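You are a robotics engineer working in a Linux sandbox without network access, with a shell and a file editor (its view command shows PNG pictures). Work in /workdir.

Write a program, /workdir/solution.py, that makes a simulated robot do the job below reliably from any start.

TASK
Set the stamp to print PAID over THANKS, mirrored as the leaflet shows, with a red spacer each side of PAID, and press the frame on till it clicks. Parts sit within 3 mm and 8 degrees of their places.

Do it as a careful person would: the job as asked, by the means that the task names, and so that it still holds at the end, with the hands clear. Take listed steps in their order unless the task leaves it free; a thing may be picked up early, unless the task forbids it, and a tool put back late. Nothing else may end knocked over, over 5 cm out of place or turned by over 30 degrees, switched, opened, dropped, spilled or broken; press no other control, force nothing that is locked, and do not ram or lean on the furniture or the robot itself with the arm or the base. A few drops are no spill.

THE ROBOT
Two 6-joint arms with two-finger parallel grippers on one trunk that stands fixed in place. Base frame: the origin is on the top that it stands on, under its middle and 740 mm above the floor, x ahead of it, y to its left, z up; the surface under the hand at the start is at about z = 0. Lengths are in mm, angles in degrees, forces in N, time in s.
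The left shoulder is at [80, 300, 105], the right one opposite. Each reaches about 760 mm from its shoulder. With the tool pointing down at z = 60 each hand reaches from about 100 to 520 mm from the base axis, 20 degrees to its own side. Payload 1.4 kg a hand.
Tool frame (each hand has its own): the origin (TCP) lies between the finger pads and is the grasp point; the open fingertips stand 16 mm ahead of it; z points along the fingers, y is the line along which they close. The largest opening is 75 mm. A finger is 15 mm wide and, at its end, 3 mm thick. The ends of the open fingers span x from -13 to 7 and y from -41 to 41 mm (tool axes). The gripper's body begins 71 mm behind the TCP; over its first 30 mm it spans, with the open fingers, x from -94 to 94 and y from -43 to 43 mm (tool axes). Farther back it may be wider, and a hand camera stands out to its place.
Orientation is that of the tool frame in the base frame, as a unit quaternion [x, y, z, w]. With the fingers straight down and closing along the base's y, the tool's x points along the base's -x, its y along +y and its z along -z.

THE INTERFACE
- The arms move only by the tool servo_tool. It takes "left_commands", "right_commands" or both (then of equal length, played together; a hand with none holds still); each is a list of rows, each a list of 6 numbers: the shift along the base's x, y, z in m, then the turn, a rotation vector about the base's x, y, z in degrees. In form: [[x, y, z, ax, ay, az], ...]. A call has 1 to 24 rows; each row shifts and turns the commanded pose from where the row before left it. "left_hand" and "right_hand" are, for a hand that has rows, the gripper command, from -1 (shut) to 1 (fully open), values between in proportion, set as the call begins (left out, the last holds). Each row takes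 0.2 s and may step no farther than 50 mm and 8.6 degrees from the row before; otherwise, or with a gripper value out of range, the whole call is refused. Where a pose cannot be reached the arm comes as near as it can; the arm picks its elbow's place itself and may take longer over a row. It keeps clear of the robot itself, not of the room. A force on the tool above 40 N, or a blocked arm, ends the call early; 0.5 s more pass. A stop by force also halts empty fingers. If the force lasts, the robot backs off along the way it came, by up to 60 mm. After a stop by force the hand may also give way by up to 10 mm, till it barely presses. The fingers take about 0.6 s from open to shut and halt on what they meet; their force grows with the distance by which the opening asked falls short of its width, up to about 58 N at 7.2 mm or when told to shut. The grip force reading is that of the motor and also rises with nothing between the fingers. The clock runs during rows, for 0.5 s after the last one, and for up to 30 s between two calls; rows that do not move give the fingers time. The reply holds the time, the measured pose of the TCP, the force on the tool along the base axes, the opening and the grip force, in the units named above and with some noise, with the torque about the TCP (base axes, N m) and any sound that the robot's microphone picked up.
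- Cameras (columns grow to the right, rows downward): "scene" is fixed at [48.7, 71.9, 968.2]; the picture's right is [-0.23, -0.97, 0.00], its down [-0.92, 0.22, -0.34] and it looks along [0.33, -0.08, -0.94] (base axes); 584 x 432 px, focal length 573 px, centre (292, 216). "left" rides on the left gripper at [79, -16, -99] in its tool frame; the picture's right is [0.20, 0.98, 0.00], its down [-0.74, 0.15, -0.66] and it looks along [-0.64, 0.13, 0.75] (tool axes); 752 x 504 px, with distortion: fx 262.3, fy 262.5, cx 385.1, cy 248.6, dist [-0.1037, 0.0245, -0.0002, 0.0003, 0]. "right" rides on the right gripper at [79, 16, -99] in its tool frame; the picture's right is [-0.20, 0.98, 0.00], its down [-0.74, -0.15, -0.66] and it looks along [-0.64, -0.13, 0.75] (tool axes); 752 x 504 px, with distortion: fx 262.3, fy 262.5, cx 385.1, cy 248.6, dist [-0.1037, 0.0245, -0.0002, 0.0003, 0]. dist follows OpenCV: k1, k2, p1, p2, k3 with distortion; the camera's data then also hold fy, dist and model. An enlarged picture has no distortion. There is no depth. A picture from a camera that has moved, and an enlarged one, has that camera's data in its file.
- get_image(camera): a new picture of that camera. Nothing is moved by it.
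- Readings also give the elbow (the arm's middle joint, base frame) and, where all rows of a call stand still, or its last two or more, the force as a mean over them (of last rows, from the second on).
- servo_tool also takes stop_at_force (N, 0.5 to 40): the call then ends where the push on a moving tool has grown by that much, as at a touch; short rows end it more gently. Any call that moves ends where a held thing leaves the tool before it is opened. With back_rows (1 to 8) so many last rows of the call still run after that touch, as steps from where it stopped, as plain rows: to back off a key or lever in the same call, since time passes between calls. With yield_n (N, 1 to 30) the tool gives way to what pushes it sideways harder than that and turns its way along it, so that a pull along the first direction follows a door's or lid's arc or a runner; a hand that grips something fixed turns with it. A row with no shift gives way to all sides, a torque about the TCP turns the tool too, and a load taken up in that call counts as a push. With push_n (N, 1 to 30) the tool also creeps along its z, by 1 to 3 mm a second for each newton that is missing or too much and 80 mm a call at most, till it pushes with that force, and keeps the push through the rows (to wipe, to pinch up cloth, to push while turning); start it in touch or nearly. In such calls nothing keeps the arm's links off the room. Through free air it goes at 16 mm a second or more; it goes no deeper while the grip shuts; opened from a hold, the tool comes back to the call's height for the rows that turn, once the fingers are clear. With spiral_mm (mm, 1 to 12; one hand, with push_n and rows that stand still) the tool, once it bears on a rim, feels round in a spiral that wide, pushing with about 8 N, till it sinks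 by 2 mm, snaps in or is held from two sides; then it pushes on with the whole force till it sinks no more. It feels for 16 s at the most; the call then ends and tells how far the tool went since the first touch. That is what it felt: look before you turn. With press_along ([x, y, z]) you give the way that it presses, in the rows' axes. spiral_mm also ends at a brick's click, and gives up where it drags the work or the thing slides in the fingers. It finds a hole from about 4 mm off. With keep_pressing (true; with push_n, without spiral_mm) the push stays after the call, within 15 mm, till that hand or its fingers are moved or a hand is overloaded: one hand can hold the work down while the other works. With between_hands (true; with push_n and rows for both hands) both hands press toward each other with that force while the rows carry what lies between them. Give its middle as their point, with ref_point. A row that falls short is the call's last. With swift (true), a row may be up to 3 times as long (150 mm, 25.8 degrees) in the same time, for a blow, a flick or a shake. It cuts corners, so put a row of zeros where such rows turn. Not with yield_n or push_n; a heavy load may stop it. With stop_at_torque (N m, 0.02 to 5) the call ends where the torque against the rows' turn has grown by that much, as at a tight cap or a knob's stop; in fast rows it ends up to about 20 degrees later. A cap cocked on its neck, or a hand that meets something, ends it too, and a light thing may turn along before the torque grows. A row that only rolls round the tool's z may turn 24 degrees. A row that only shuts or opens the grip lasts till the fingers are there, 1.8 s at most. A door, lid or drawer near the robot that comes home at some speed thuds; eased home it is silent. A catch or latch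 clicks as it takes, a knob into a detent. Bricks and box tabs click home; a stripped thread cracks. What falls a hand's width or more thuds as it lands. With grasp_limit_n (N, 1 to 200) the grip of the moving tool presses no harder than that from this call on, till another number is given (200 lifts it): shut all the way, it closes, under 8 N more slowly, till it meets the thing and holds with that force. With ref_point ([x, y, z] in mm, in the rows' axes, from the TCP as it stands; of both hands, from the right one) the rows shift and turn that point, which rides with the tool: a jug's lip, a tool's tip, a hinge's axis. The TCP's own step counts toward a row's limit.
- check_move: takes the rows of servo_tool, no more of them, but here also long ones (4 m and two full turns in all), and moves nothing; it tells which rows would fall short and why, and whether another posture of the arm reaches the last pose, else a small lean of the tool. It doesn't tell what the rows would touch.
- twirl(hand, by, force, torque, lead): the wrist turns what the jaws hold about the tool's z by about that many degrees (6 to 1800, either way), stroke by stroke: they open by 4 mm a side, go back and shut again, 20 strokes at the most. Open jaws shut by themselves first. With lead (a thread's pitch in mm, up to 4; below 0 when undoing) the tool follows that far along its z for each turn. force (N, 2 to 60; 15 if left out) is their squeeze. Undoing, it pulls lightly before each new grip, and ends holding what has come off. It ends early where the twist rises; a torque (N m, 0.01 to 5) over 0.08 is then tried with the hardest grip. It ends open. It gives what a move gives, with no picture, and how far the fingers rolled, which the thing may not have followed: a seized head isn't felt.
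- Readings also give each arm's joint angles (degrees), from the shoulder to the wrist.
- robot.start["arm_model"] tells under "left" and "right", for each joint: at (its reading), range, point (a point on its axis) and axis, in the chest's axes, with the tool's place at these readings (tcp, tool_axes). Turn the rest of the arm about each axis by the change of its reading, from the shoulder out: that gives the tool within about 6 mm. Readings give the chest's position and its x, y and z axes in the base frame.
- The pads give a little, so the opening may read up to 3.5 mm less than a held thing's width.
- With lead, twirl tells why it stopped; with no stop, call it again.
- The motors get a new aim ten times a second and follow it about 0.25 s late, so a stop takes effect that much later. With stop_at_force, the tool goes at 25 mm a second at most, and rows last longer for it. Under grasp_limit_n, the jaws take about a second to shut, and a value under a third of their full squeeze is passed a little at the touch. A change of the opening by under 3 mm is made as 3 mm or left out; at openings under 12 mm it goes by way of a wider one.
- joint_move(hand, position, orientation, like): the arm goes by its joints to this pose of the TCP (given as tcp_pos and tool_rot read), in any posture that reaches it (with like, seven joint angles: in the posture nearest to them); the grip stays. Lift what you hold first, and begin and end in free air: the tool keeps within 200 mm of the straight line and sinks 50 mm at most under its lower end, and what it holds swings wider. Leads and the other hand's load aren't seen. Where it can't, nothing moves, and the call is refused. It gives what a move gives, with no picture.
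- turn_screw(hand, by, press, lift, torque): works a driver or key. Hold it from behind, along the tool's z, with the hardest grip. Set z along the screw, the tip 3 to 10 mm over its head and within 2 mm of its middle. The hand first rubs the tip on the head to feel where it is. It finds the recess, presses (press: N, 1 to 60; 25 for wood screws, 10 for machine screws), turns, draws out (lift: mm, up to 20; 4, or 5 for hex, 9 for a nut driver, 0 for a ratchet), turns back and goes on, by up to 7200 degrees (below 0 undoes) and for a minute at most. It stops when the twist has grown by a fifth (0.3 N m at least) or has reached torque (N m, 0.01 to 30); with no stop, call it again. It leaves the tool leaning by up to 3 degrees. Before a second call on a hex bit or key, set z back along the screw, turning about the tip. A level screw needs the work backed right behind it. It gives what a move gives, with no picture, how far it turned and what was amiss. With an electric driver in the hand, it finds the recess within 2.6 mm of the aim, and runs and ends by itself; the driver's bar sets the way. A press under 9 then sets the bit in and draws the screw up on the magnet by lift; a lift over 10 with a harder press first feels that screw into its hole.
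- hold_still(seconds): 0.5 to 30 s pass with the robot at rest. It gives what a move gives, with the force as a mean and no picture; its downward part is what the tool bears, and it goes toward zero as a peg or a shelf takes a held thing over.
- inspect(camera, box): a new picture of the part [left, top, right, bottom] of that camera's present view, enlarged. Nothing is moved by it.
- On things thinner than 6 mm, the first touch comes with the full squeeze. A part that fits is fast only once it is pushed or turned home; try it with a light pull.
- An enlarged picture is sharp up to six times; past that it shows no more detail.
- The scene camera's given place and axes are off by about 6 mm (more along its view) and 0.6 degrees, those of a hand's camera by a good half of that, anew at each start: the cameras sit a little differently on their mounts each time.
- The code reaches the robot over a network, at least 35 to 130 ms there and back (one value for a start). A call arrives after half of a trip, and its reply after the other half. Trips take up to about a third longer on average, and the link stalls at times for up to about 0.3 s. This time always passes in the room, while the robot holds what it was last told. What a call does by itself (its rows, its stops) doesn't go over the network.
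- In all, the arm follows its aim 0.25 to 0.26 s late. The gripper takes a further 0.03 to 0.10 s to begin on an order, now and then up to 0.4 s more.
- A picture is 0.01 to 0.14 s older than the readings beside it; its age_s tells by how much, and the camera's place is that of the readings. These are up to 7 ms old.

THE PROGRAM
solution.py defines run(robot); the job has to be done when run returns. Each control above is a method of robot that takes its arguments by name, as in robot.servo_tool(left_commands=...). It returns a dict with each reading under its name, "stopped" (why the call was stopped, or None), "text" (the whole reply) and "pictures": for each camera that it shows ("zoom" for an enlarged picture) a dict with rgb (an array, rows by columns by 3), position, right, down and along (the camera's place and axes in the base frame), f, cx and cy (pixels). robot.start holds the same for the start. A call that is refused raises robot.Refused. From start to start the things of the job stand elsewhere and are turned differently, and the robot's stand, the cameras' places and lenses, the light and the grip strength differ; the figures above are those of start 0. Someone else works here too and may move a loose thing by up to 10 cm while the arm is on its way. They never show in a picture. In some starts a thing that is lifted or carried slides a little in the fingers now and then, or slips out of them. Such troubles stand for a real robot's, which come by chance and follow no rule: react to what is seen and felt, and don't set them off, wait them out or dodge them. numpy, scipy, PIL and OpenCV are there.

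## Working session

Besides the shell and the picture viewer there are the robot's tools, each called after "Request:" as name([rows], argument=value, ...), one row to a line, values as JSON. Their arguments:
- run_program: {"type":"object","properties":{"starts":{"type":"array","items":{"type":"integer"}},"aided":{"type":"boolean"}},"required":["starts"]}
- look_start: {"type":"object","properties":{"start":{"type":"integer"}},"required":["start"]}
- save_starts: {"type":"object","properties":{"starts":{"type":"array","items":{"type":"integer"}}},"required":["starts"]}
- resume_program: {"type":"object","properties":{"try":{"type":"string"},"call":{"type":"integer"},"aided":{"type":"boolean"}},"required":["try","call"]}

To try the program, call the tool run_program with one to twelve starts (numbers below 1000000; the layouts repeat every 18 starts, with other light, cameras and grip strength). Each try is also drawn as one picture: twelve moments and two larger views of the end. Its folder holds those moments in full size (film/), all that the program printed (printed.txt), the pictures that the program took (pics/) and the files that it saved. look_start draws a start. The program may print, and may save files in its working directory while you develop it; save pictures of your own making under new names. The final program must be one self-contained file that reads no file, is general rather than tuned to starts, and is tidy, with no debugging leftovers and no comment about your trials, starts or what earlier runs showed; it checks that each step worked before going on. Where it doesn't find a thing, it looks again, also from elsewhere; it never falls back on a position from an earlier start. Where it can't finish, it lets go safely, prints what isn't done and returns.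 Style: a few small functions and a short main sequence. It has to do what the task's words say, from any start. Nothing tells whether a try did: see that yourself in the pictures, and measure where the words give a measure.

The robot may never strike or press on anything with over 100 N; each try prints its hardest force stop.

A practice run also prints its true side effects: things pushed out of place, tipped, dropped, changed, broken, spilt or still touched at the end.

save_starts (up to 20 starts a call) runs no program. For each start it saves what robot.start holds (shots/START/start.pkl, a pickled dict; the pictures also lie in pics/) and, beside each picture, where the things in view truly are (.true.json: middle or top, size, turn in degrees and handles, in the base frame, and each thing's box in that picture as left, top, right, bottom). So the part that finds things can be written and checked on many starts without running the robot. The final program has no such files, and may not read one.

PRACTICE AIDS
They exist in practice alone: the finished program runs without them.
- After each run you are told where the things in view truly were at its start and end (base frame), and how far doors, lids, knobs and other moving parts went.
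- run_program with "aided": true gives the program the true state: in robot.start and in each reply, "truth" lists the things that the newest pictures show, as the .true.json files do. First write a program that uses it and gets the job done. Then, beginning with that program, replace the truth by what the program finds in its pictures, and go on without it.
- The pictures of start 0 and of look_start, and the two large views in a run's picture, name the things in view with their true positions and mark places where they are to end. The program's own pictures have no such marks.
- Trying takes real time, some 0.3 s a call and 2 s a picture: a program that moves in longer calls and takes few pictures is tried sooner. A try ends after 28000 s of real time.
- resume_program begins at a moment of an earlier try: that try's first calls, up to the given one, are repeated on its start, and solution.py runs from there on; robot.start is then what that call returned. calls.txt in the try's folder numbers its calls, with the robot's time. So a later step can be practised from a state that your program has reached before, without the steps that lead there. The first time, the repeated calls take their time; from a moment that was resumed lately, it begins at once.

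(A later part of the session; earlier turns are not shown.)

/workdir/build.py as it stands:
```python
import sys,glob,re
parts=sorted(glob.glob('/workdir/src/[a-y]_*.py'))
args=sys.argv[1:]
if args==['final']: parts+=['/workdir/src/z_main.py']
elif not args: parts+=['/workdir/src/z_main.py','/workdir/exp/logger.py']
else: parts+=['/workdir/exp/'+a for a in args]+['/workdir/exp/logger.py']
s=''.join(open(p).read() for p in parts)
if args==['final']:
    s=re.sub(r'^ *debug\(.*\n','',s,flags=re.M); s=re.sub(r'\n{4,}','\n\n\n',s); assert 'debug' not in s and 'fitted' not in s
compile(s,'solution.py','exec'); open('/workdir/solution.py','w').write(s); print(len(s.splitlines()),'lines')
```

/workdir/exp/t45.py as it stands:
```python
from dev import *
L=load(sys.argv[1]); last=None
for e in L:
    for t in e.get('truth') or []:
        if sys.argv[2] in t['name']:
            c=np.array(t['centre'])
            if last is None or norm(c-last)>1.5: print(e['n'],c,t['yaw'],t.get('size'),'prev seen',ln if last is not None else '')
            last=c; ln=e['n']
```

```bash
cd /workdir; diff -r src_028 src | grep '^[<>]' | cut -c1-170; python build.py
```

```text
<     leaning = property(lambda self: abs(self.T[2, :3]).max() < .98)
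>     tilt = property(lambda self: np.degrees(np.arccos(min(abs(self.T[2, :3]).max(), 1))))  # from resting on a face
>     leaning = property(lambda self: self.tilt > 11.5)
< def follow(view, thing, reach, slack=(10, 10, 10, 2, 2, 4)):
> def follow(view, thing, reach, slack=(10, 10, 10, 2.5, 2.5, 4)):
<     if reach > 10:
>     if not large:  # a block's tilt shows only in its narrow side faces, which are easily mistaken
>         top = pose(T[:3, 3] + 10 * unit(view.eye - T[:3, 3]))
>         fits = [fit(view, thing.shape, top @ turn(x, y) @ inv(top) @ T, slack=slack) for x, y in product((0, -8, 8), repeat=2)]
>         T, share = max(fits, key=lambda result: result[1] - .006 * Thing(None, result[0]).tilt)
>     elif reach > 10:
<         self.staged, self.tried = np.zeros(3), []  # where a part was last set down, and where blocks were laid flat
>         self.staged, self.tried = np.zeros(3), []  # where a part was last set down, and where that did not help
<                 and route(bench, left, raised(tool, HOVER), pose(unit(left.foot - slot[:3, 3]) * 10) @ tool)):
>                 and route(bench, left, raised(tool, HOVER), pose(unit(left.foot - slot[:3, 3]) * (spare + 3)) @ tool)):
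>             arm.missed.append(thing.T)
>     for large in bench.named(MOUNT, FRAME):
>         if 0 < apart(large.place, seen.place) < 110 and name != MOUNT:
>             bench.examine(arm, large.name, large.place)
>             debug("beside", large.name, large.place, *[t.place for t in bench.named(large.name)])
<     held, relation = in_hand(thing, grip), inv(thing.T) @ grip
>     held, first, relation = in_hand(thing, grip), thing.T.copy(), pose(-thing.place) @ grip
<         grip = thing.T @ relation
>         grip = pose(thing.place, rot(z=rotvec(thing.T @ inv(first))[2])) @ relation
>     if not rest.upright or apart(rest.place, bench.staged) < 20:
>         bench.tried.append(rest.place.copy())
<     if abs(rest.T[2, 2]) < .5:
<         bench.tried.append(bench.staged)
> def press(stamp, slot):
>     """Press on the frame, harder each time and then with a rocking hand, and ease off. Tells whether it clicked."""
>     arm, sway = stamp.arm, [1] * 3 + [-1] * 6 + [1] * 3
>     for force, axis in ((8, 0 * X), (16, 0 * X), (18, Y), (18, X), (26, Y), (26, X)):
>         arm.play(np.outer(sway, [0, 0, 0, *stamp.mount.T[:3, :3] @ axis]), push_n=force, press_along=[0, 0, -1])
>         debug("press", force, stamp.miss(slot), arm.force, arm.heard, axis)
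>         clicked = "snap" in arm.heard or "click" in arm.heard
>         if clicked:
>             break
>     arm.play([[0] * 6] * 18, push_n=4, press_along=[0, 0, -1])
>     debug("eased", stamp.miss(slot), arm.force)
>     return clicked
> 
> 
<     """Lower the held frame over the blocks and press it till it clicks."""
>     """Lower the held frame over the blocks and press it home."""
<     for force in (8, 16, 24, 30):
<         arm.play([[0] * 6] * 12, push_n=force, press_along=[0, 0, -1])
<         debug("press", force, stamp.miss(slot), arm.force, arm.heard)
<         if "snap" in arm.heard or "click" in arm.heard:
<             return stamp.release(slot)
<     raise Setback("the frame did not click")
>     if not press(stamp, slot):
>         raise Setback("the frame did not click")
>     stamp.release(slot)
>     bench.staged, bench.tried = np.zeros(3), []
1552 lines
```

Request:
run_program(starts=[131,122,129,125,121,123,126,127,132,116,118,119], aided=true)

```text
start 131: the program ran to its end; ended at 2148 s after 2023 calls; force stops 0; side effects: none; picture: runs/030_start131/film.png
truly, at the start (base frame, mm): stamp mount middle [199.0, 235.0, 18.0], turned -32.0 degrees; blank spacer middle [380.0, -137.0, 11.0], turned 153.0 degrees; letter p block middle [162.0, -77.0, 21.0], turned 118.0 degrees; letter a block middle [197.0, -197.0, 8.0], turned -8.0 degrees; letter i block middle [-87.0, 45.0, 13.0], turned 82.0 degrees; letter d block middle [73.0, -58.0, 21.0], turned -21.0 degrees; blank spacer middle [209.0, 69.0, 19.0], turned -177.0 degrees; letter t block middle [87.0, 51.0, 21.0], turned 56.0 degrees; letter h block middle [309.0, -164.0, 21.0], turned 159.0 degrees; letter a block middle [168.0, 68.0, 21.0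], turned -175.0 degrees; letter n block middle [266.0, 98.0, 8.0], turned 0.0 degrees; letter k block middle [340.0, -95.0, 21.0], turned 35.0 degrees; letter s block middle [85.0, 16.0, 21.0], turned -13.0 degrees; type frame middle [327.0, -14.0, 13.0], turned 92.0 degrees; stamp leaflet middle [482.0, 212.0, 133.0], turned -90.0 degrees; letter l block middle [215.0, -78.0, 21.0], turned 176.0 degrees
truly, at the end (base frame, mm): stamp mount middle [199.0, 235.0, 18.0], turned -32.0 degrees; blank spacer middle [236.0, 230.0, 37.0], turned -32.0 degrees; letter p block middle [224.0, 238.0, 39.0], turned -32.0 degrees; letter a block middle [212.0, 245.0, 39.0], turned -32.0 degrees; letter i block middle [201.0, 253.0, 39.0], turned -32.0 degrees; letter d block middle [189.0, 260.0, 39.0], turned -32.0 degrees; blank spacer middle [177.0, 267.0, 37.0], turned 148.0 degrees; letter t block middle [220.0, 204.0, 39.0], turned -32.0 degrees; letter h block middle [208.0, 211.0, 39.0], turned 148.0 degrees; letter a block middle [196.0, 219.0, 39.0], turned -32.0 degrees; letter n block middle [184.0, 226.0, 39.0], turned -32.0 degrees; letter k block middle [172.0, 234.0, 39.0], turned -32.0 degrees; letter s block middle [160.0, 241.0, 39.0], turned -32.0 degrees; type frame middle [199.0, 235.0, 40.0], turned -32.0 degrees; stamp leaflet middle [504.0, 206.0, 133.0], turned -90.0 degrees; letter l block middle [214.0, -78.0, 21.0], turned 176.0 degrees
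Done: the blocks are in and the frame has clicked.
calls 2024 cpu 500

start 122: the program ran to its end; ended at 1605 s after 1422 calls; force stops 0; side effects: none; picture: runs/030_start122/film.png
truly, at the start (base frame, mm): stamp mount middle [208.0, 153.0, 18.0], turned 149.0 degrees; blank spacer middle [322.0, -192.0, 19.0], turned -159.0 degrees; letter p block middle [425.0, 52.0, 7.0], turned -164.0 degrees; letter i block middle [116.0, -187.0, 13.0], turned 136.0 degrees; letter d block middle [184.0, -166.0, 21.0], turned 76.0 degrees; blank spacer middle [281.0, -126.0, 19.0], turned 109.0 degrees; letter t block middle [129.0, -67.0, 13.0], turned 87.0 degrees; letter h block middle [338.0, -64.0, 21.0], turned -75.0 degrees; letter a block middle [376.0, -221.0, 21.0], turned 111.0 degrees; letter n block middle [446.0, -191.0, 21.0], turned 29.0 degrees; letter k block middle [411.0, -243.0, 7.0], turned -14.0 degrees; letter s block middle [79.0, -69.0, 13.0], turned 1.0 degrees; type frame middle [408.0, -71.0, 13.0], turned -67.0 degrees; stamp leaflet middle [580.0, 193.0, 133.0], turned -89.0 degrees; letter l block middle [315.0, -128.0, 21.0], turned 176.0 degrees; type board middle [320.0, -100.0, 4.0], turned -90.0 degrees
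truly, at the end (base frame, mm): stamp mount middle [207.0, 153.0, 18.0], turned 149.0 degrees; blank spacer middle [245.0, 148.0, 37.0], turned -31.0 degrees; letter p block middle [233.0, 156.0, 39.0], turned -31.0 degrees; letter a block middle [221.0, 163.0, 39.0], turned -31.0 degrees; letter i block middle [209.0, 170.0, 39.0], turned 149.0 degrees; letter d block middle [197.0, 177.0, 39.0], turned -31.0 degrees; blank spacer middle [185.0, 184.0, 37.0], turned 149.0 degrees; letter t block middle [229.0, 122.0, 39.0], turned -32.0 degrees; letter h block middle [217.0, 130.0, 39.0], turned -31.0 degrees; letter a block middle [205.0, 136.0, 39.0], turned -31.0 degrees; letter n block middle [193.0, 144.0, 39.0], turned 149.0 degrees; letter k block middle [181.0, 151.0, 39.0], turned -31.0 degrees; letter s block middle [169.0, 158.0, 39.0], turned -31.0 degrees; type frame middle [207.0, 153.0, 40.0], turned 149.0 degrees; letter l block middle [315.0, -129.0, 21.0], turned 176.0 degrees; type board middle [320.0, -101.0, 4.0], turned -90.0 degrees
Done: the blocks are in and the frame has clicked.
calls 1423 cpu 290

start 129: the program ran to its end; ended at 1545 s after 1441 calls; force stops 0; side effects: none; picture: runs/030_start129/film.png
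truly, at the start (base frame, mm): stamp mount middle [329.0, 18.0, 18.0], turned 166.0 degrees; blank spacer middle [508.0, -320.0, 19.0], turned 174.0 degrees; letter p block middle [349.0, -190.0, 21.0], turned 70.0 degrees; letter a block middle [430.0, -255.0, 21.0], turned 35.0 degrees; letter i block middle [289.0, -344.0, 13.0], turned -69.0 degrees; blank spacer middle [406.0, -52.0, 7.0], turned -85.0 degrees; letter t block middle [76.0, -134.0, 13.0], turned 82.0 degrees; letter h block middle [350.0, -323.0, 21.0], turned 115.0 degrees; letter a block middle [499.0, -102.0, 21.0], turned 22.0 degrees; letter n block middle [452.0, -299.0, 21.0], turned -28.0 degrees; letter k block middle [399.0, -219.0, 21.0], turned -176.0 degrees; letter s block middle [174.0, -88.0, 13.0], turned 60.0 degrees; type frame middle [485.0, -200.0, 13.0], turned -90.0 degrees; letter l block middle [365.0, -228.0, 21.0], turned 176.0 degrees; type board middle [370.0, -200.0, 4.0], turned -90.0 degrees; letter e block middle [310.0, -172.0, 21.0], turned -91.0 degrees
truly, at the end (base frame, mm): stamp mount middle [329.0, 18.0, 18.0], turned 166.0 degrees; blank spacer middle [298.0, 42.0, 37.0], turned 166.0 degrees; letter p block middle [352.0, 28.0, 39.0], turned -14.0 degrees; letter a block middle [331.0, 2.0, 39.0], turned -15.0 degrees; letter i block middle [325.0, 35.0, 39.0], turned 166.0 degrees; letter d block middle [312.0, 38.0, 39.0], turned -14.0 degrees; blank spacer middle [366.0, 25.0, 37.0], turned -14.0 degrees; letter t block middle [359.0, -5.0, 39.0], turned -15.0 degrees; letter h block middle [345.0, -2.0, 39.0], turned -15.0 degrees; letter a block middle [339.0, 31.0, 39.0], turned -14.0 degrees; letter n block middle [318.0, 5.0, 39.0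], turned 166.0 degrees; letter k block middle [304.0, 9.0, 39.0], turned -14.0 degrees; letter s block middle [291.0, 12.0, 39.0], turned 166.0 degrees; type frame middle [329.0, 18.0, 40.0], turned -15.0 degrees; letter l block middle [365.0, -228.0, 21.0], turned 176.0 degrees; letter e block middle [310.0, -172.0, 21.0], turned -91.0 degrees
Done: the blocks are in and the frame has clicked.
calls 1442 cpu 304

start 125: the program ran to its end; ended at 1663 s after 1533 calls; force stops 0; side effects: none; picture: runs/030_start125/film.png
truly, at the start (base frame, mm): stamp mount middle [348.0, 37.0, 18.0], turned 5.0 degrees; blank spacer middle [396.0, -309.0, 19.0], turned 48.0 degrees; letter p block middle [433.0, -121.0, 21.0], turned -135.0 degrees; letter a block middle [497.0, -107.0, 21.0], turned 54.0 degrees; letter i block middle [285.0, -135.0, 21.0], turned -45.0 degrees; letter d block middle [120.0, -172.0, 13.0], turned 105.0 degrees; blank spacer middle [340.0, -54.0, 7.0], turned 7.0 degrees; letter t block middle [44.0, -113.0, 13.0], turned -37.0 degrees; letter h block middle [453.0, -76.0, 21.0], turned 106.0 degrees; letter a block middle [511.0, -324.0, 21.0], turned -22.0 degrees; letter n block middle [365.0, -98.0, 21.0], turned 53.0 degrees; letter k block middle [452.0, -344.0, 7.0], turned 22.0 degrees; letter s block middle [224.0, -86.0, 21.0], turned 119.0 degrees; type frame middle [513.0, -224.0, 13.0], turned 65.0 degrees; letter l block middle [365.0, -228.0, 21.0], turned 176.0 degrees; type board middle [370.0, -200.0, 4.0], turned -90.0 degrees
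truly, at the end (base frame, mm): stamp mount middle [348.0, 37.0, 18.0], turned 5.0 degrees; blank spacer middle [311.0, 50.0, 37.0], turned -175.0 degrees; letter p block middle [367.0, 54.0, 39.0], turned 5.0 degrees; letter a block middle [353.0, 53.0, 39.0], turned 5.0 degrees; letter i block middle [339.0, 52.0, 39.0], turned 5.0 degrees; letter d block middle [325.0, 51.0, 39.0], turned 5.0 degrees; blank spacer middle [381.0, 55.0, 37.0], turned 4.0 degrees; letter t block middle [383.0, 24.0, 39.0], turned 4.0 degrees; letter h block middle [369.0, 23.0, 39.0], turned 5.0 degrees; letter a block middle [355.0, 22.0, 39.0], turned 5.0 degrees; letter n block middle [341.0, 21.0, 39.0], turned -175.0 degrees; letter k block middle [327.0, 20.0, 39.0], turned 5.0 degrees; letter s block middle [313.0, 19.0, 39.0], turned -175.0 degrees; type frame middle [348.0, 37.0, 40.0], turned -175.0 degrees; letter l block middle [365.0, -232.0, 21.0], turned 176.0 degrees; letter e block middle [309.0, -177.0, 21.0], turned -91.0 degrees
Done: the blocks are in and the frame has clicked.
calls 1534 cpu 311

start 121: the program ran to its end; ended at 2766 s after 2397 calls; force stops 0; side effects: none; picture: runs/030_start121/film.png
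truly, at the start (base frame, mm): stamp mount middle [311.0, 120.0, 18.0], turned 174.0 degrees; blank spacer middle [443.0, -1.0, 19.0], turned -18.0 degrees; letter p block middle [343.0, -69.0, 21.0], turned -153.0 degrees; letter a block middle [457.0, -67.0, 21.0], turned -154.0 degrees; letter i block middle [259.0, -251.0, 8.0], turned 30.0 degrees; letter d block middle [283.0, -249.0, 13.0], turned 141.0 degrees; blank spacer middle [329.0, -110.0, 19.0], turned -106.0 degrees; letter t block middle [201.0, -59.0, 7.0], turned -102.0 degrees; letter h block middle [332.0, -235.0, 13.0], turned 79.0 degrees; letter a block middle [413.0, -89.0, 21.0], turned -180.0 degrees; letter n block middle [365.0, -184.0, 21.0], turned -174.0 degrees; letter k block middle [416.0, -199.0, 21.0], turned -17.0 degrees; letter s block middle [80.0, -50.0, 13.0], turned -88.0 degrees; type frame middle [500.0, -179.0, 13.0], turned 11.0 degrees; letter l block middle [365.0, -128.0, 21.0], turned 176.0 degrees; type board middle [370.0, -100.0, 4.0], turned -90.0 degrees
truly, at the end (base frame, mm): stamp mount middle [260.0, 73.0, 18.0], turned 175.0 degrees; blank spacer middle [225.0, 91.0, 37.0], turned -5.0 degrees; letter p block middle [281.0, 86.0, 39.0], turned -5.0 degrees; letter a block middle [187.0, 162.0, 13.0], turned 128.0 degrees; letter i block middle [253.0, 88.0, 39.0], turned 175.0 degrees; letter d block middle [239.0, 90.0, 39.0], turned -5.0 degrees; blank spacer middle [295.0, 85.0, 37.0], turned 175.0 degrees; letter t block middle [255.0, 203.0, 13.0], turned 178.0 degrees; letter h block middle [332.0, -235.0, 13.0], turned 79.0 degrees; letter a block middle [267.0, 87.0, 39.0], turned -5.0 degrees; letter n block middle [255.0, 57.0, 39.0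], turned -5.0 degrees; letter k block middle [240.0, 58.0, 39.0], turned -5.0 degrees; letter s block middle [223.0, 60.0, 39.0], turned 175.0 degrees; type frame middle [500.0, -179.0, 13.0], turned 11.0 degrees; letter l block middle [365.0, -128.0, 21.0], turned 176.0 degrees; type board middle [370.0, -100.0, 4.0], turned -90.0 degrees
Not done: no A is in sight. Still to go in: A, H, T, frame.
calls 2398 cpu 851

start 123: the program ran to its end; ended at 1329 s after 1203 calls; force stops 0; side effects: none; picture: runs/030_start123/film.png
truly, at the start (base frame, mm): stamp mount middle [346.0, 146.0, 18.0], turned -14.0 degrees; blank spacer middle [460.0, 16.0, 19.0], turned -116.0 degrees; letter p block middle [383.0, 51.0, 7.0], turned 90.0 degrees; letter a block middle [310.0, -13.0, 21.0], turned 16.0 degrees; letter i block middle [303.0, -246.0, 13.0], turned -62.0 degrees; letter d block middle [40.0, -162.0, 13.0], turned 15.0 degrees; blank spacer middle [326.0, -137.0, 19.0], turned 15.0 degrees; letter t block middle [193.0, -27.0, 7.0], turned -2.0 degrees; letter h block middle [464.0, -67.0, 21.0], turned -40.0 degrees; letter a block middle [424.0, -221.0, 21.0], turned 32.0 degrees; letter n block middle [428.0, -23.0, 21.0], turned 112.0 degrees; letter k block middle [232.0, 21.0, 21.0], turned 8.0 degrees; letter s block middle [158.0, -13.0, 13.0], turned -37.0 degrees; type frame middle [509.0, -154.0, 13.0], turned -127.0 degrees; letter l block middle [365.0, -128.0, 21.0], turned 176.0 degrees; stamp leaflet middle [627.0, 285.0, 133.0], turned -90.0 degrees
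truly, at the end (base frame, mm): stamp mount middle [346.0, 146.0, 18.0], turned -14.0 degrees; blank spacer middle [315.0, 169.0, 37.0], turned 166.0 degrees; letter p block middle [369.0, 156.0, 39.0], turned -14.0 degrees; letter a block middle [356.0, 159.0, 39.0], turned -14.0 degrees; letter i block middle [342.0, 163.0, 39.0], turned -14.0 degrees; letter d block middle [329.0, 166.0, 39.0], turned -14.0 degrees; blank spacer middle [383.0, 152.0, 37.0], turned 166.0 degrees; letter t block middle [376.0, 122.0, 39.0], turned -14.0 degrees; letter h block middle [362.0, 126.0, 39.0], turned -14.0 degrees; letter a block middle [348.0, 129.0, 39.0], turned -14.0 degrees; letter n block middle [335.0, 133.0, 39.0], turned 166.0 degrees; letter k block middle [321.0, 136.0, 39.0], turned -14.0 degrees; letter s block middle [307.0, 139.0, 39.0], turned -14.0 degrees; type frame middle [346.0, 146.0, 40.0], turned -14.0 degrees; letter l block middle [365.0, -128.0, 21.0], turned 175.0 degrees; type board middle [370.0, -100.0, 4.0], turned -90.0 degrees
Done: the blocks are in and the frame has clicked.
calls 1204 cpu 235

start 126: the program ran to its end; ended at 1375 s after 1318 calls; force stops 0; side effects: none; picture: runs/030_start126/film.png
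truly, at the start (base frame, mm): stamp mount middle [336.0, 84.0, 18.0], turned -28.0 degrees; blank spacer middle [388.0, 0.0, 7.0], turned -9.0 degrees; letter p block middle [489.0, 3.0, 7.0], turned -168.0 degrees; letter a block middle [477.0, -249.0, 21.0], turned -79.0 degrees; letter i block middle [263.0, -268.0, 21.0], turned 28.0 degrees; letter d block middle [88.0, -117.0, 13.0], turned 53.0 degrees; blank spacer middle [484.0, -65.0, 19.0], turned 79.0 degrees; letter t block middle [111.0, -45.0, 13.0], turned 151.0 degrees; letter h block middle [408.0, -270.0, 21.0], turned 86.0 degrees; letter a block middle [389.0, -59.0, 21.0], turned 76.0 degrees; letter n block middle [314.0, -183.0, 21.0], turned -108.0 degrees; letter k block middle [341.0, -99.0, 21.0], turned 35.0 degrees; letter s block middle [162.0, -233.0, 13.0], turned 100.0 degrees; type frame middle [454.0, -128.0, 13.0], turned 1.0 degrees; letter l block middle [365.0, -178.0, 21.0], turned 176.0 degrees; type board middle [370.0, -150.0, 4.0], turned -90.0 degrees
truly, at the end (base frame, mm): stamp mount middle [336.0, 84.0, 18.0], turned -28.0 degrees; blank spacer middle [374.0, 81.0, 37.0], turned -28.0 degrees; letter p block middle [361.0, 88.0, 39.0], turned -28.0 degrees; letter a block middle [334.0, 68.0, 39.0], turned -28.0 degrees; letter i block middle [337.0, 101.0, 39.0], turned 152.0 degrees; letter d block middle [325.0, 108.0, 39.0], turned -28.0 degrees; blank spacer middle [312.0, 115.0, 37.0], turned 152.0 degrees; letter t block middle [359.0, 54.0, 39.0], turned -28.0 degrees; letter h block middle [347.0, 61.0, 39.0], turned 152.0 degrees; letter a block middle [349.0, 95.0, 39.0], turned -28.0 degrees; letter n block middle [322.0, 74.0, 39.0], turned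 -28.0 degrees; letter k block middle [310.0, 81.0, 39.0], turned -28.0 degrees; letter s block middle [297.0, 87.0, 39.0], turned 152.0 degrees; type frame middle [336.0, 84.0, 40.0], turned 152.0 degrees; letter l block middle [365.0, -180.0, 21.0], turned 176.0 degrees; letter e block middle [310.0, -125.0, 21.0], turned -91.0 degrees
Done: the blocks are in and the frame has clicked.
calls 1319 cpu 255

start 127: the program ran to its end; ended at 1612 s after 1488 calls; force stops 0; side effects: none; picture: runs/030_start127/film.png
truly, at the start (base frame, mm): stamp mount middle [294.0, 54.0, 18.0], turned 47.0 degrees; blank spacer middle [322.0, -129.0, 19.0], turned 22.0 degrees; letter p block middle [413.0, -215.0, 21.0], turned 19.0 degrees; letter a block middle [360.0, -175.0, 21.0], turned -105.0 degrees; letter i block middle [241.0, -120.0, 21.0], turned -38.0 degrees; letter d block middle [283.0, -210.0, 21.0], turned 134.0 degrees; blank spacer middle [488.0, -97.0, 19.0], turned -72.0 degrees; letter t block middle [281.0, -353.0, 7.0], turned 172.0 degrees; letter h block middle [378.0, -321.0, 21.0], turned -179.0 degrees; letter a block middle [425.0, -326.0, 21.0], turned -176.0 degrees; letter n block middle [347.0, -52.0, 7.0], turned 64.0 degrees; letter k block middle [455.0, -121.0, 21.0], turned -56.0 degrees; letter s block middle [134.0, -217.0, 13.0], turned -6.0 degrees; type frame middle [498.0, -290.0, 13.0], turned 120.0 degrees; letter l block middle [360.0, -231.0, 21.0], turned 177.0 degrees; type board middle [365.0, -203.0, 4.0], turned -89.0 degrees
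truly, at the end (base frame, mm): stamp mount middle [294.0, 55.0, 18.0], turned 46.0 degrees; blank spacer middle [330.0, 70.0, 37.0], turned 46.0 degrees; letter p block middle [292.0, 29.0, 39.0], turned -134.0 degrees; letter a block middle [301.0, 39.0, 39.0], turned -134.0 degrees; letter i block middle [311.0, 50.0, 39.0], turned -134.0 degrees; letter d block middle [321.0, 60.0, 39.0], turned -134.0 degrees; blank spacer middle [282.0, 19.0, 37.0], turned -133.0 degrees; letter t block middle [259.0, 40.0, 39.0], turned -133.0 degrees; letter h block middle [269.0, 51.0, 39.0], turned -133.0 degrees; letter a block middle [279.0, 61.0, 39.0], turned -134.0 degrees; letter n block middle [289.0, 71.0, 39.0], turned -134.0 degrees; letter k block middle [298.0, 81.0, 39.0], turned -134.0 degrees; letter s block middle [308.0, 91.0, 39.0], turned 46.0 degrees; type frame middle [294.0, 55.0, 40.0], turned -133.0 degrees; letter l block middle [360.0, -232.0, 21.0], turned 177.0 degrees; letter e block middle [304.0, -177.0, 21.0], turned -90.0 degrees
Done: the blocks are in and the frame has clicked.
calls 1489 cpu 292

start 132: the program ran to its end; ended at 1549 s after 1369 calls; force stops 0; side effects: none; picture: runs/030_start132/film.png
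truly, at the start (base frame, mm): stamp mount middle [261.0, 198.0, 18.0], turned -49.0 degrees; blank spacer middle [386.0, -22.0, 19.0], turned 51.0 degrees; letter p block middle [367.0, 19.0, 21.0], turned 16.0 degrees; letter a block middle [497.0, -46.0, 21.0], turned 105.0 degrees; letter i block middle [109.0, -91.0, 13.0], turned -63.0 degrees; letter d block middle [223.0, -167.0, 21.0], turned 114.0 degrees; blank spacer middle [401.0, -148.0, 19.0], turned 32.0 degrees; letter t block middle [197.0, 9.0, 7.0], turned 107.0 degrees; letter h block middle [328.0, 48.0, 7.0], turned -103.0 degrees; letter a block middle [409.0, -192.0, 21.0], turned 104.0 degrees; letter n block middle [315.0, -23.0, 21.0], turned 44.0 degrees; letter k block middle [372.0, -188.0, 21.0], turned -144.0 degrees; letter s block middle [163.0, -205.0, 13.0], turned 34.0 degrees; type frame middle [491.0, -127.0, 13.0], turned 93.0 degrees; stamp leaflet middle [538.0, 256.0, 133.0], turned -93.0 degrees; letter l block middle [365.0, -128.0, 21.0], turned 176.0 degrees
truly, at the end (base frame, mm): stamp mount middle [261.0, 198.0, 18.0], turned -49.0 degrees; blank spacer middle [249.0, 236.0, 37.0], turned -49.0 degrees; letter p block middle [286.0, 193.0, 39.0], turned -49.0 degrees; letter a block middle [277.0, 204.0, 39.0], turned -49.0 degrees; letter i block middle [268.0, 214.0, 39.0], turned -49.0 degrees; letter d block middle [259.0, 225.0, 39.0], turned -49.0 degrees; blank spacer middle [295.0, 182.0, 37.0], turned 131.0 degrees; letter t block middle [272.0, 163.0, 39.0], turned -49.0 degrees; letter h block middle [263.0, 173.0, 39.0], turned 131.0 degrees; letter a block middle [254.0, 183.0, 39.0], turned -49.0 degrees; letter n block middle [244.0, 194.0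, 39.0], turned 131.0 degrees; letter k block middle [235.0, 204.0, 39.0], turned -49.0 degrees; letter s block middle [226.0, 215.0, 39.0], turned 131.0 degrees; type frame middle [491.0, -127.0, 13.0], turned 93.0 degrees; letter l block middle [365.0, -128.0, 21.0], turned 176.0 degrees; stamp leaflet middle [538.0, 256.0, 133.0], turned -93.0 degrees
Not done: the right hand has no grip on the frame. Still to go in: frame.
calls 1370 cpu 370

start 116: the program ran to its end; ended at 1408 s after 1314 calls; force stops 0; side effects: none; picture: runs/030_start116/film.png
truly, at the start (base frame, mm): stamp mount middle [327.0, 133.0, 18.0], turned -54.0 degrees; blank spacer middle [311.0, -211.0, 19.0], turned 90.0 degrees; letter p block middle [364.0, 43.0, 8.0], turned 5.0 degrees; letter a block middle [419.0, 43.0, 7.0], turned 104.0 degrees; letter i block middle [259.0, -38.0, 21.0], turned -51.0 degrees; letter d block middle [182.0, -227.0, 13.0], turned 57.0 degrees; blank spacer middle [423.0, -136.0, 19.0], turned -142.0 degrees; letter t block middle [278.0, -98.0, 21.0], turned -130.0 degrees; letter h block middle [515.0, -196.0, 21.0], turned -19.0 degrees; letter a block middle [480.0, -202.0, 21.0], turned 4.0 degrees; letter n block middle [359.0, -253.0, 7.0], turned -168.0 degrees; letter k block middle [363.0, -34.0, 21.0], turned 28.0 degrees; letter s block middle [293.0, -17.0, 21.0], turned -141.0 degrees; type frame middle [485.0, -100.0, 13.0], turned -90.0 degrees; letter l block middle [365.0, -128.0, 21.0], turned 176.0 degrees; type board middle [370.0, -100.0, 4.0], turned -90.0 degrees
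truly, at the end (base frame, mm): stamp mount middle [326.0, 134.0, 18.0], turned -54.0 degrees; blank spacer middle [318.0, 171.0, 37.0], turned 126.0 degrees; letter p block middle [351.0, 127.0, 39.0], turned -54.0 degrees; letter a block middle [318.0, 119.0, 39.0], turned -54.0 degrees; letter i block middle [334.0, 149.0, 39.0], turned -54.0 degrees; letter d block middle [326.0, 160.0, 39.0], turned -54.0 degrees; blank spacer middle [359.0, 115.0, 37.0], turned -54.0 degrees; letter t block middle [335.0, 97.0, 39.0], turned -54.0 degrees; letter h block middle [326.0, 108.0, 39.0], turned 126.0 degrees; letter a block middle [342.0, 138.0, 39.0], turned -54.0 degrees; letter n block middle [309.0, 130.0, 39.0], turned -54.0 degrees; letter k block middle [301.0, 142.0, 39.0], turned -53.0 degrees; letter s block middle [293.0, 153.0, 39.0], turned 127.0 degrees; type frame middle [326.0, 134.0, 40.0], turned 126.0 degrees; letter l block middle [365.0, -128.0, 21.0], turned 176.0 degrees; type board middle [370.0, -100.0, 4.0], turned -90.0 degrees
Done: the blocks are in and the frame has clicked.
calls 1315 cpu 256

start 118: the program ran to its end; ended at 1483 s after 1338 calls; force stops 0; side effects: none; picture: runs/030_start118/film.png
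truly, at the start (base frame, mm): stamp mount middle [285.0, 102.0, 18.0], turned 32.0 degrees; blank spacer middle [342.0, -89.0, 19.0], turned 180.0 degrees; letter p block middle [397.0, -40.0, 21.0], turned 61.0 degrees; letter a block middle [427.0, -262.0, 21.0], turned -139.0 degrees; letter i block middle [248.0, -63.0, 21.0], turned -166.0 degrees; letter d block middle [177.0, -237.0, 21.0], turned -114.0 degrees; blank spacer middle [326.0, -290.0, 8.0], turned 176.0 degrees; letter t block middle [101.0, -83.0, 13.0], turned 112.0 degrees; letter h block middle [290.0, -138.0, 21.0], turned 166.0 degrees; letter a block middle [308.0, -97.0, 21.0], turned -120.0 degrees; letter n block middle [418.0, -228.0, 21.0], turned -112.0 degrees; letter k block middle [427.0, -5.0, 8.0], turned 180.0 degrees; letter s block middle [260.0, -223.0, 21.0], turned -19.0 degrees; type frame middle [435.0, -150.0, 13.0], turned -90.0 degrees; letter l block middle [315.0, -178.0, 21.0], turned 176.0 degrees; type board middle [320.0, -150.0, 4.0], turned -90.0 degrees
truly, at the end (base frame, mm): stamp mount middle [285.0, 102.0, 18.0], turned 32.0 degrees; blank spacer middle [246.0, 96.0, 37.0], turned 32.0 degrees; letter p block middle [294.0, 126.0, 39.0], turned 32.0 degrees; letter a block middle [298.0, 92.0, 39.0], turned 32.0 degrees; letter i block middle [270.0, 111.0, 39.0], turned 32.0 degrees; letter d block middle [258.0, 104.0, 39.0], turned 32.0 degrees; blank spacer middle [306.0, 133.0, 37.0], turned 32.0 degrees; letter t block middle [322.0, 107.0, 39.0], turned 32.0 degrees; letter h block middle [310.0, 100.0, 39.0], turned 32.0 degrees; letter a block middle [282.0, 118.0, 39.0], turned 32.0 degrees; letter n block middle [286.0, 85.0, 39.0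], turned 32.0 degrees; letter k block middle [274.0, 77.0, 39.0], turned 32.0 degrees; letter s block middle [262.0, 70.0, 39.0], turned -148.0 degrees; type frame middle [285.0, 102.0, 40.0], turned -148.0 degrees; letter l block middle [316.0, -178.0, 21.0], turned 176.0 degrees; type board middle [321.0, -150.0, 4.0], turned -90.0 degrees
Done: the blocks are in and the frame has clicked.
calls 1339 cpu 256

start 119: the program ran to its end; ended at 971 s after 936 calls; force stops 0; side effects: none; picture: runs/030_start119/film.png
truly, at the start (base frame, mm): stamp mount middle [296.0, 164.0, 18.0], turned 154.0 degrees; blank spacer middle [423.0, -8.0, 7.0], turned 7.0 degrees; letter p block middle [404.0, -192.0, 21.0], turned -45.0 degrees; letter a block middle [383.0, -235.0, 21.0], turned -3.0 degrees; letter i block middle [137.0, 8.0, 13.0], turned 22.0 degrees; letter d block middle [280.0, -112.0, 21.0], turned 78.0 degrees; blank spacer middle [376.0, -104.0, 19.0], turned 78.0 degrees; letter t block middle [200.0, -235.0, 7.0], turned -83.0 degrees; letter h block middle [340.0, -137.0, 21.0], turned -85.0 degrees; letter a block middle [356.0, -4.0, 8.0], turned -7.0 degrees; letter n block middle [398.0, -274.0, 21.0], turned 158.0 degrees; letter k block middle [489.0, -230.0, 21.0], turned 117.0 degrees; letter s block middle [190.0, -145.0, 13.0], turned 95.0 degrees; type frame middle [485.0, -150.0, 13.0], turned -90.0 degrees; letter l block middle [365.0, -178.0, 21.0], turned 176.0 degrees; type board middle [370.0, -150.0, 4.0], turned -90.0 degrees
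truly, at the end (base frame, mm): stamp mount middle [296.0, 164.0, 18.0], turned 154.0 degrees; blank spacer middle [423.0, -8.0, 7.0], turned 7.0 degrees; letter p block middle [404.0, -192.0, 21.0], turned -45.0 degrees; letter a block middle [308.0, 175.0, 39.0], turned -26.0 degrees; letter i block middle [296.0, 182.0, 39.0], turned 154.0 degrees; letter d block middle [283.0, 187.0, 39.0], turned -26.0 degrees; blank spacer middle [270.0, 193.0, 37.0], turned 154.0 degrees; letter t block middle [200.0, -235.0, 7.0], turned -83.0 degrees; letter h block middle [340.0, -137.0, 21.0], turned -86.0 degrees; letter a block middle [274.0, 350.0, 13.0], turned 162.0 degrees; letter n block middle [398.0, -274.0, 21.0], turned 158.0 degrees; letter k block middle [409.0, -217.0, 21.0], turned 123.0 degrees; letter s block middle [190.0, -145.0, 13.0], turned 95.0 degrees; type frame middle [485.0, -150.0, 13.0], turned -90.0 degrees; letter l block middle [365.0, -178.0, 21.0], turned 175.0 degrees; letter e block middle [310.0, -122.0, 21.0], turned -91.0 degrees
Not done: the left arm has no way there. Still to go in: P, spacer, S, K, N, A, H, T, frame.
calls 937 cpu 254
```

```bash
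cd /workdir; grep SETBACK runs/030_start*/dbg.txt | sed 's/runs.030_start//; s/.dbg.txt//; s/SETBACK//' | awk -F: '{a[$1]=a[$1] " |" $2} END{for(k in a) print k, a[k]}' | cut -c1-900; for a in "119 560 2000" "132 1120 2000"; do set -- $a; echo "== $1"; awk -v lo=$2 -v hi=$3 '$1>=lo && $1<=hi' runs/030_start$1/dbg.txt | grep -v "find\|align\|sink\|close" | cut -c1-330; done
```

```text
116  |171  the spacer is not in the fingers |184  the spacer is not where it was
119  |448  the right hand has no grip on the P |457  the left arm has no way there |573  the right hand has no grip on the P |582  the left arm has no way there |680  the unread block is not where it was |695  the right hand has no grip on the P |704  the left arm has no way there |719  the right hand has no grip on the P |825  the unread block is not where it was |924  the unread block is not where it was |934  the left arm has no way there
121  |121  the right hand did not get down to the spacer |783  the spacer has moved in the fingers |1098  the N is not in the fingers |1512  the A is not in the fingers |1527  the A is not where it was |1614  no A is in sight |1700  no A is in sight |1789  the unread block is not where it was |1883  no A is in sight |1967  no A is in sight |2037  the left arm was stopped on its way |2129  no A is in sight |2214  no A is in sight |2309  the unread block is not where it was |2397  no A is in sight
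122  |499  the unread block is not in the fingers |777  the S is not where it was
123  |199  the D is not where it was |805  the N is not where it was |876  the A is not in the fingers
125  |1267  the left hand has no grip on the T |1293  the right hand did not get down to the T
127  |704  the unread block is not where it was
129  |236  the D is not where it was |1281  the T did not enter the channel
131  |220  the right hand did not get down to the unread block |325  the unread block is not where it was |803  the unread block is not where it was |1071  the I is not where it was |1186  the left arm was stopped on its way
132  |1250  the right hand has no grip on the frame |1259  the left arm has no way there |1273  the right hand has no grip on the frame |1282  the left arm has no way there |1297  the right hand has no grip on the frame |1306  the left arm has no way there |1320  the right hand has no grip on the frame |1329  the left arm has no way there |1344  the right hand has no grip on the frame |1353  the left arm has no way there |1367  the right hand has no grip on the frame
== 119
566 take left A 274.6 351.2   9.9 | 1.0
572 take right P 402.1 -191.5  18.9 | 1.0
573 SETBACK the right hand has no grip on the P
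582 SETBACK the left arm has no way there
675 things N[398, -285, 19] H[343, -144, 19] L[367, -187, 19] E[313, -127, 19] spacer[431, -3, 6]* P[404, -200, 20] K[407, -224, 19] frame[492, -151, 13] S[194, -145, 14] T[195, -239, 4]* A[276, 354, 8] unread block[219, 187, 33]* mount[295, 161, 35]
680 SETBACK the unread block is not where it was
694 beside frame 488.6 -142.3  12.8 | 483.2 -153.9  11.9 |
694 take right P 400.9 -193.0  19.3 | 1.0
695 SETBACK the right hand has no grip on the P
704 SETBACK the left arm has no way there
718 beside frame 482.9 -153.0  11.9 | 482.8 -154.3  11.8 |
718 take right P 400.4 -193.4  19.4 | 1.0
719 SETBACK the right hand has no grip on the P
819 things L[370, -177, 18] N[396, -275, 18] E[305, -130, 19] spacer[431, -5, 7]* H[342, -139, 21] frame[484, -151, 10] P[404, -190, 20] K[408, -215, 19] unread block[196, -241, 11]* mount[286, 159, 37] unread block[271, 195, 5]* A[273, 351, 10]
825 SETBACK the unread block is not where it was
917 things L[375, -172, 19] K[411, -215, 20] H[334, -128, 19] E[321, -113, 19] spacer[434, -3, 5]* frame[490, -147, 12] P[411, -185, 19] N[398, -271, 20] S[189, -148, 13] T[196, -241, 5]* A[275, 353, 10] mount[293, 159, 34] unread block[237, 198, 5]*
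924 SETBACK the unread block is not where it was
934 SETBACK the left arm has no way there
== 132
1127 grip  -0.3   0.5   0.1  -0.5  -0.3  -0.2 |
1130 load H   3.6   0.3  15.9 |  -0.1  -0.1  -0.4   0.0   0.1   0.0 | 0.87 14.1 
1135 load H   3.9   0.2  15.5 |  -0.7  -0.1   0.1  -0.0   0.1   0.0 | 0.89 14.1 
1157 take left T 286.9 311.1  10.5 | 1.0
1167 grip   0.0  -0.6   0.2  -0.2  -0.1   0.0 |
1170 load T   1.9   0.3  14.9 |   0.0  -0.7   0.4  -0.0   0.0  -0.0 | 0.87 14.1 
1177 load T   1.8   0.3  15.0 |  -0.1  -0.1  -0.1  -0.4  -0.1   0.7 | 0.83 14.1 
1200 take left T 267.0 347.0  11.0 | 1.0
1212 grip   0.9   1.1   0.6   0.1   0.0  -0.2 |
1215 load T   1.4   0.4  15.9 |   1.1   0.7  -0.7  -0.0   0.4  -0.0 | 0.86 14.1 
1219 load T   1.5   0.4  15.6 |  -0.4  -0.1  -0.1   0.0  -0.1  -0.0 | 0.87 14.1 
1249 take right frame 492.1 -125.1  16.4 | 1.0
1250 SETBACK the right hand has no grip on the frame
1259 SETBACK the left arm has no way there
1272 take right frame 491.7 -125.3  16.0 | 1.0
1273 SETBACK the right hand has no grip on the frame
1282 SETBACK the left arm has no way there
1296 take right frame 491.7 -125.5  16.3 | 1.0
1297 SETBACK the right hand has no grip on the frame
1306 SETBACK the left arm has no way there
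1319 take right frame 491.7 -125.1  16.2 | 1.0
1320 SETBACK the right hand has no grip on the frame
1329 SETBACK the left arm has no way there
1343 take right frame 491.7 -125.6  15.9 | 1.0
1344 SETBACK the right hand has no grip on the frame
1353 SETBACK the left arm has no way there
1366 take right frame 491.4 -125.1  16.0 | 1.0
1367 SETBACK the right hand has no grip on the frame
```

```bash
cd /workdir; grep "take\|things\|SETB\|fail" runs/030_start121/dbg.txt | cut -c1-300 | tail -62; cd exp; python t45.py 30:131 leaflet; python t45.py 30:121 mount
```

```text
97 things H[343, -254, 7] N[378, -202, 14] spacer[343, -127, 10] L[381, -145, 13] A[419, -96, 13] E[322, -87, 19] A[465, -70, 20] unread block[209, -69, 11]* P[358, -83, 20] spacer[448, -1, 17] frame[505, -181, 12] K[425, -213, 17] D[286, -261, 14] S[72, -71, 13] mount[272, 75, 35]
110 take right spacer 447.1  -5.6  16.7 | 1.0
121 SETBACK the right hand did not get down to the spacer
135 take left spacer 441.0 -12.5  22.6 | 1.0
186 take right D 283.5 -250.1  10.7 | 1.0
228 take left D 128.6 -18.3  15.1 | 1.0
272 take left unread block 181.6 -74.9  12.0 | -0.0
315 take left unread block 268.3 245.6   7.6 | 0.0
366 take left unread block 272.8 350.5   7.6 | 0.0
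406 take left T 251.1 193.5  12.4 | 1.0
412 take right unread block 257.4 -249.4   7.3 | 0.01
459 take left I 131.5 -23.8  14.4 | 1.0
507 take right A 415.2 -93.7  17.7 | 1.0
549 take left A 130.0 -20.4  14.3 | 1.0
589 take left A 271.4 346.4  11.6 | 1.0
629 take right P 344.7 -76.3  21.2 | 1.0
672 take left P 131.1 -17.9  13.7 | 1.0
719 take right spacer 329.8 -114.6  17.4 | 1.0
763 take left spacer 132.5 -20.7  12.6 | 1.0
783 SETBACK the spacer has moved in the fingers
817 take left spacer 270.9 349.8  10.4 | 1.0
856 take left S  64.0 -70.0  17.9 | 1.0
899 take left S 277.3 346.8  12.0 | 1.0
943 take right K 415.8 -203.1  19.1 | 1.0
987 take left K 131.6 -21.2  14.3 | 1.0
1036 take right N 364.2 -186.4  20.2 | 1.0
1080 take left N 130.4 -20.3  14.1 | 1.0
1098 SETBACK the N is not in the fingers
1111 take left unread block 119.5 -18.6   9.6 | -0.0
1152 take left unread block 269.5 348.7   8.4 | 0.0
1198 take left unread block 298.6 284.7   7.5 | 0.0
1237 take left unread block 309.6 325.1   7.7 | -0.0
1283 take left unread block 312.6 243.4   7.7 | 0.0
1405 things L[362, -134, 20] A[459, -72, 19] frame[505, -179, 12] H[333, -236, 10] E[316, -80, 26] mount[252, 59, 37] T[270, 202, 13] N[270, 354, 11]
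1409 take left N 269.2 350.2  11.8 | 1.0
1453 take right A 459.2 -72.0  18.5 | 1.0
1495 take left A 130.7 -40.0  14.4 | 1.0
1512 SETBACK the A is not in the fingers
1527 SETBACK the A is not where it was
1614 things E[315, -83, 22] L[365, -131, 19] frame[501, -182, 12] H[335, -250, 17] T[244, 189, 12] mount[243, 61, 36] None[193, 157, 16]
1614 SETBACK no A is in sight
1700 things E[314, -80, 21] frame[503, -181, 11] L[369, -131, 24] H[334, -249, 16] T[268, 199, 10] mount[247, 61, 37] None[195, 157, 16] None[318, 76, 16]
1700 SETBACK no A is in sight
1784 things unread block[367, -131, 19]* E[314, -77, 20] frame[505, -179, 12] H[334, -248, 15] T[268, 202, 13] mount[251, 59, 37] unread block[197, 149, -2]*
1789 SETBACK the unread block is not where it was
1805 take right L 365.1 -131.3  19.8 | 1.0
1883 things E[314, -82, 22] L[365, -131, 20] frame[501, -181, 12] H[335, -250, 16] T[243, 189, 12] mount[243, 61, 36] None[193, 156, 16] None[315, 77, 16]
1883 SETBACK no A is in sight
1967 things E[313, -80, 21] frame[503, -180, 11] L[370, -131, 24] H[334, -249, 16] T[268, 199, 10] mount[247, 61, 37] None[195, 157, 16]
1967 SETBACK no A is in sight
2037 SETBACK the left arm was stopped on its way
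2048 things unread block[361, -135, 19]* frame[505, -179, 12] H[335, -235, 14] E[317, -80, 26] mount[251, 59, 37] T[268, 202, 13] None[197, 161, 16]
2052 take right L 365.1 -131.1  19.5 | 1.0
2129 things E[314, -82, 22] L[365, -131, 19] frame[501, -183, 12] H[336, -250, 17] T[244, 190, 12] mount[244, 61, 36] None[194, 157, 16] None[323, 76, 16]
2129 SETBACK no A is in sight
2214 things H[335, -246, 11] frame[503, -180, 11] L[370, -131, 24] E[318, -81, 26] T[267, 199, 11] mount[247, 62, 37] None[195, 157, 16]
2214 SETBACK no A is in sight
2298 things unread block[360, -135, 19]* frame[505, -179, 12] H[335, -235, 14] E[317, -80, 24] T[268, 203, 14] mount[252, 59, 37] unread block[194, 155, 12]*
2302 take right L 365.5 -131.4  19.5 | 1.0
2309 SETBACK the unread block is not where it was
2397 things E[314, -83, 23] L[365, -132, 19] frame[501, -182, 12] H[336, -251, 17] T[244, 189, 12] mount[243, 61, 36] None[194, 157, 16] None[325, 76, 16]
2397 SETBACK no A is in sight
0 [482. 212. 133.] -90.0 [420.0, 193.0, 265.0] prev seen 
1186 [509. 206. 136.] -90.0 [420.0, 193.0, 265.0] prev seen 1185
1188 [504. 206. 133.] -90.0 [420.0, 193.0, 265.0] prev seen 1187
0 [311. 120.  18.] 174.0 [108.0, 58.0, 35.0] prev seen 
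1 [260.  73.  18.] 175.0 [108.0, 58.0, 35.0] prev seen 0
```

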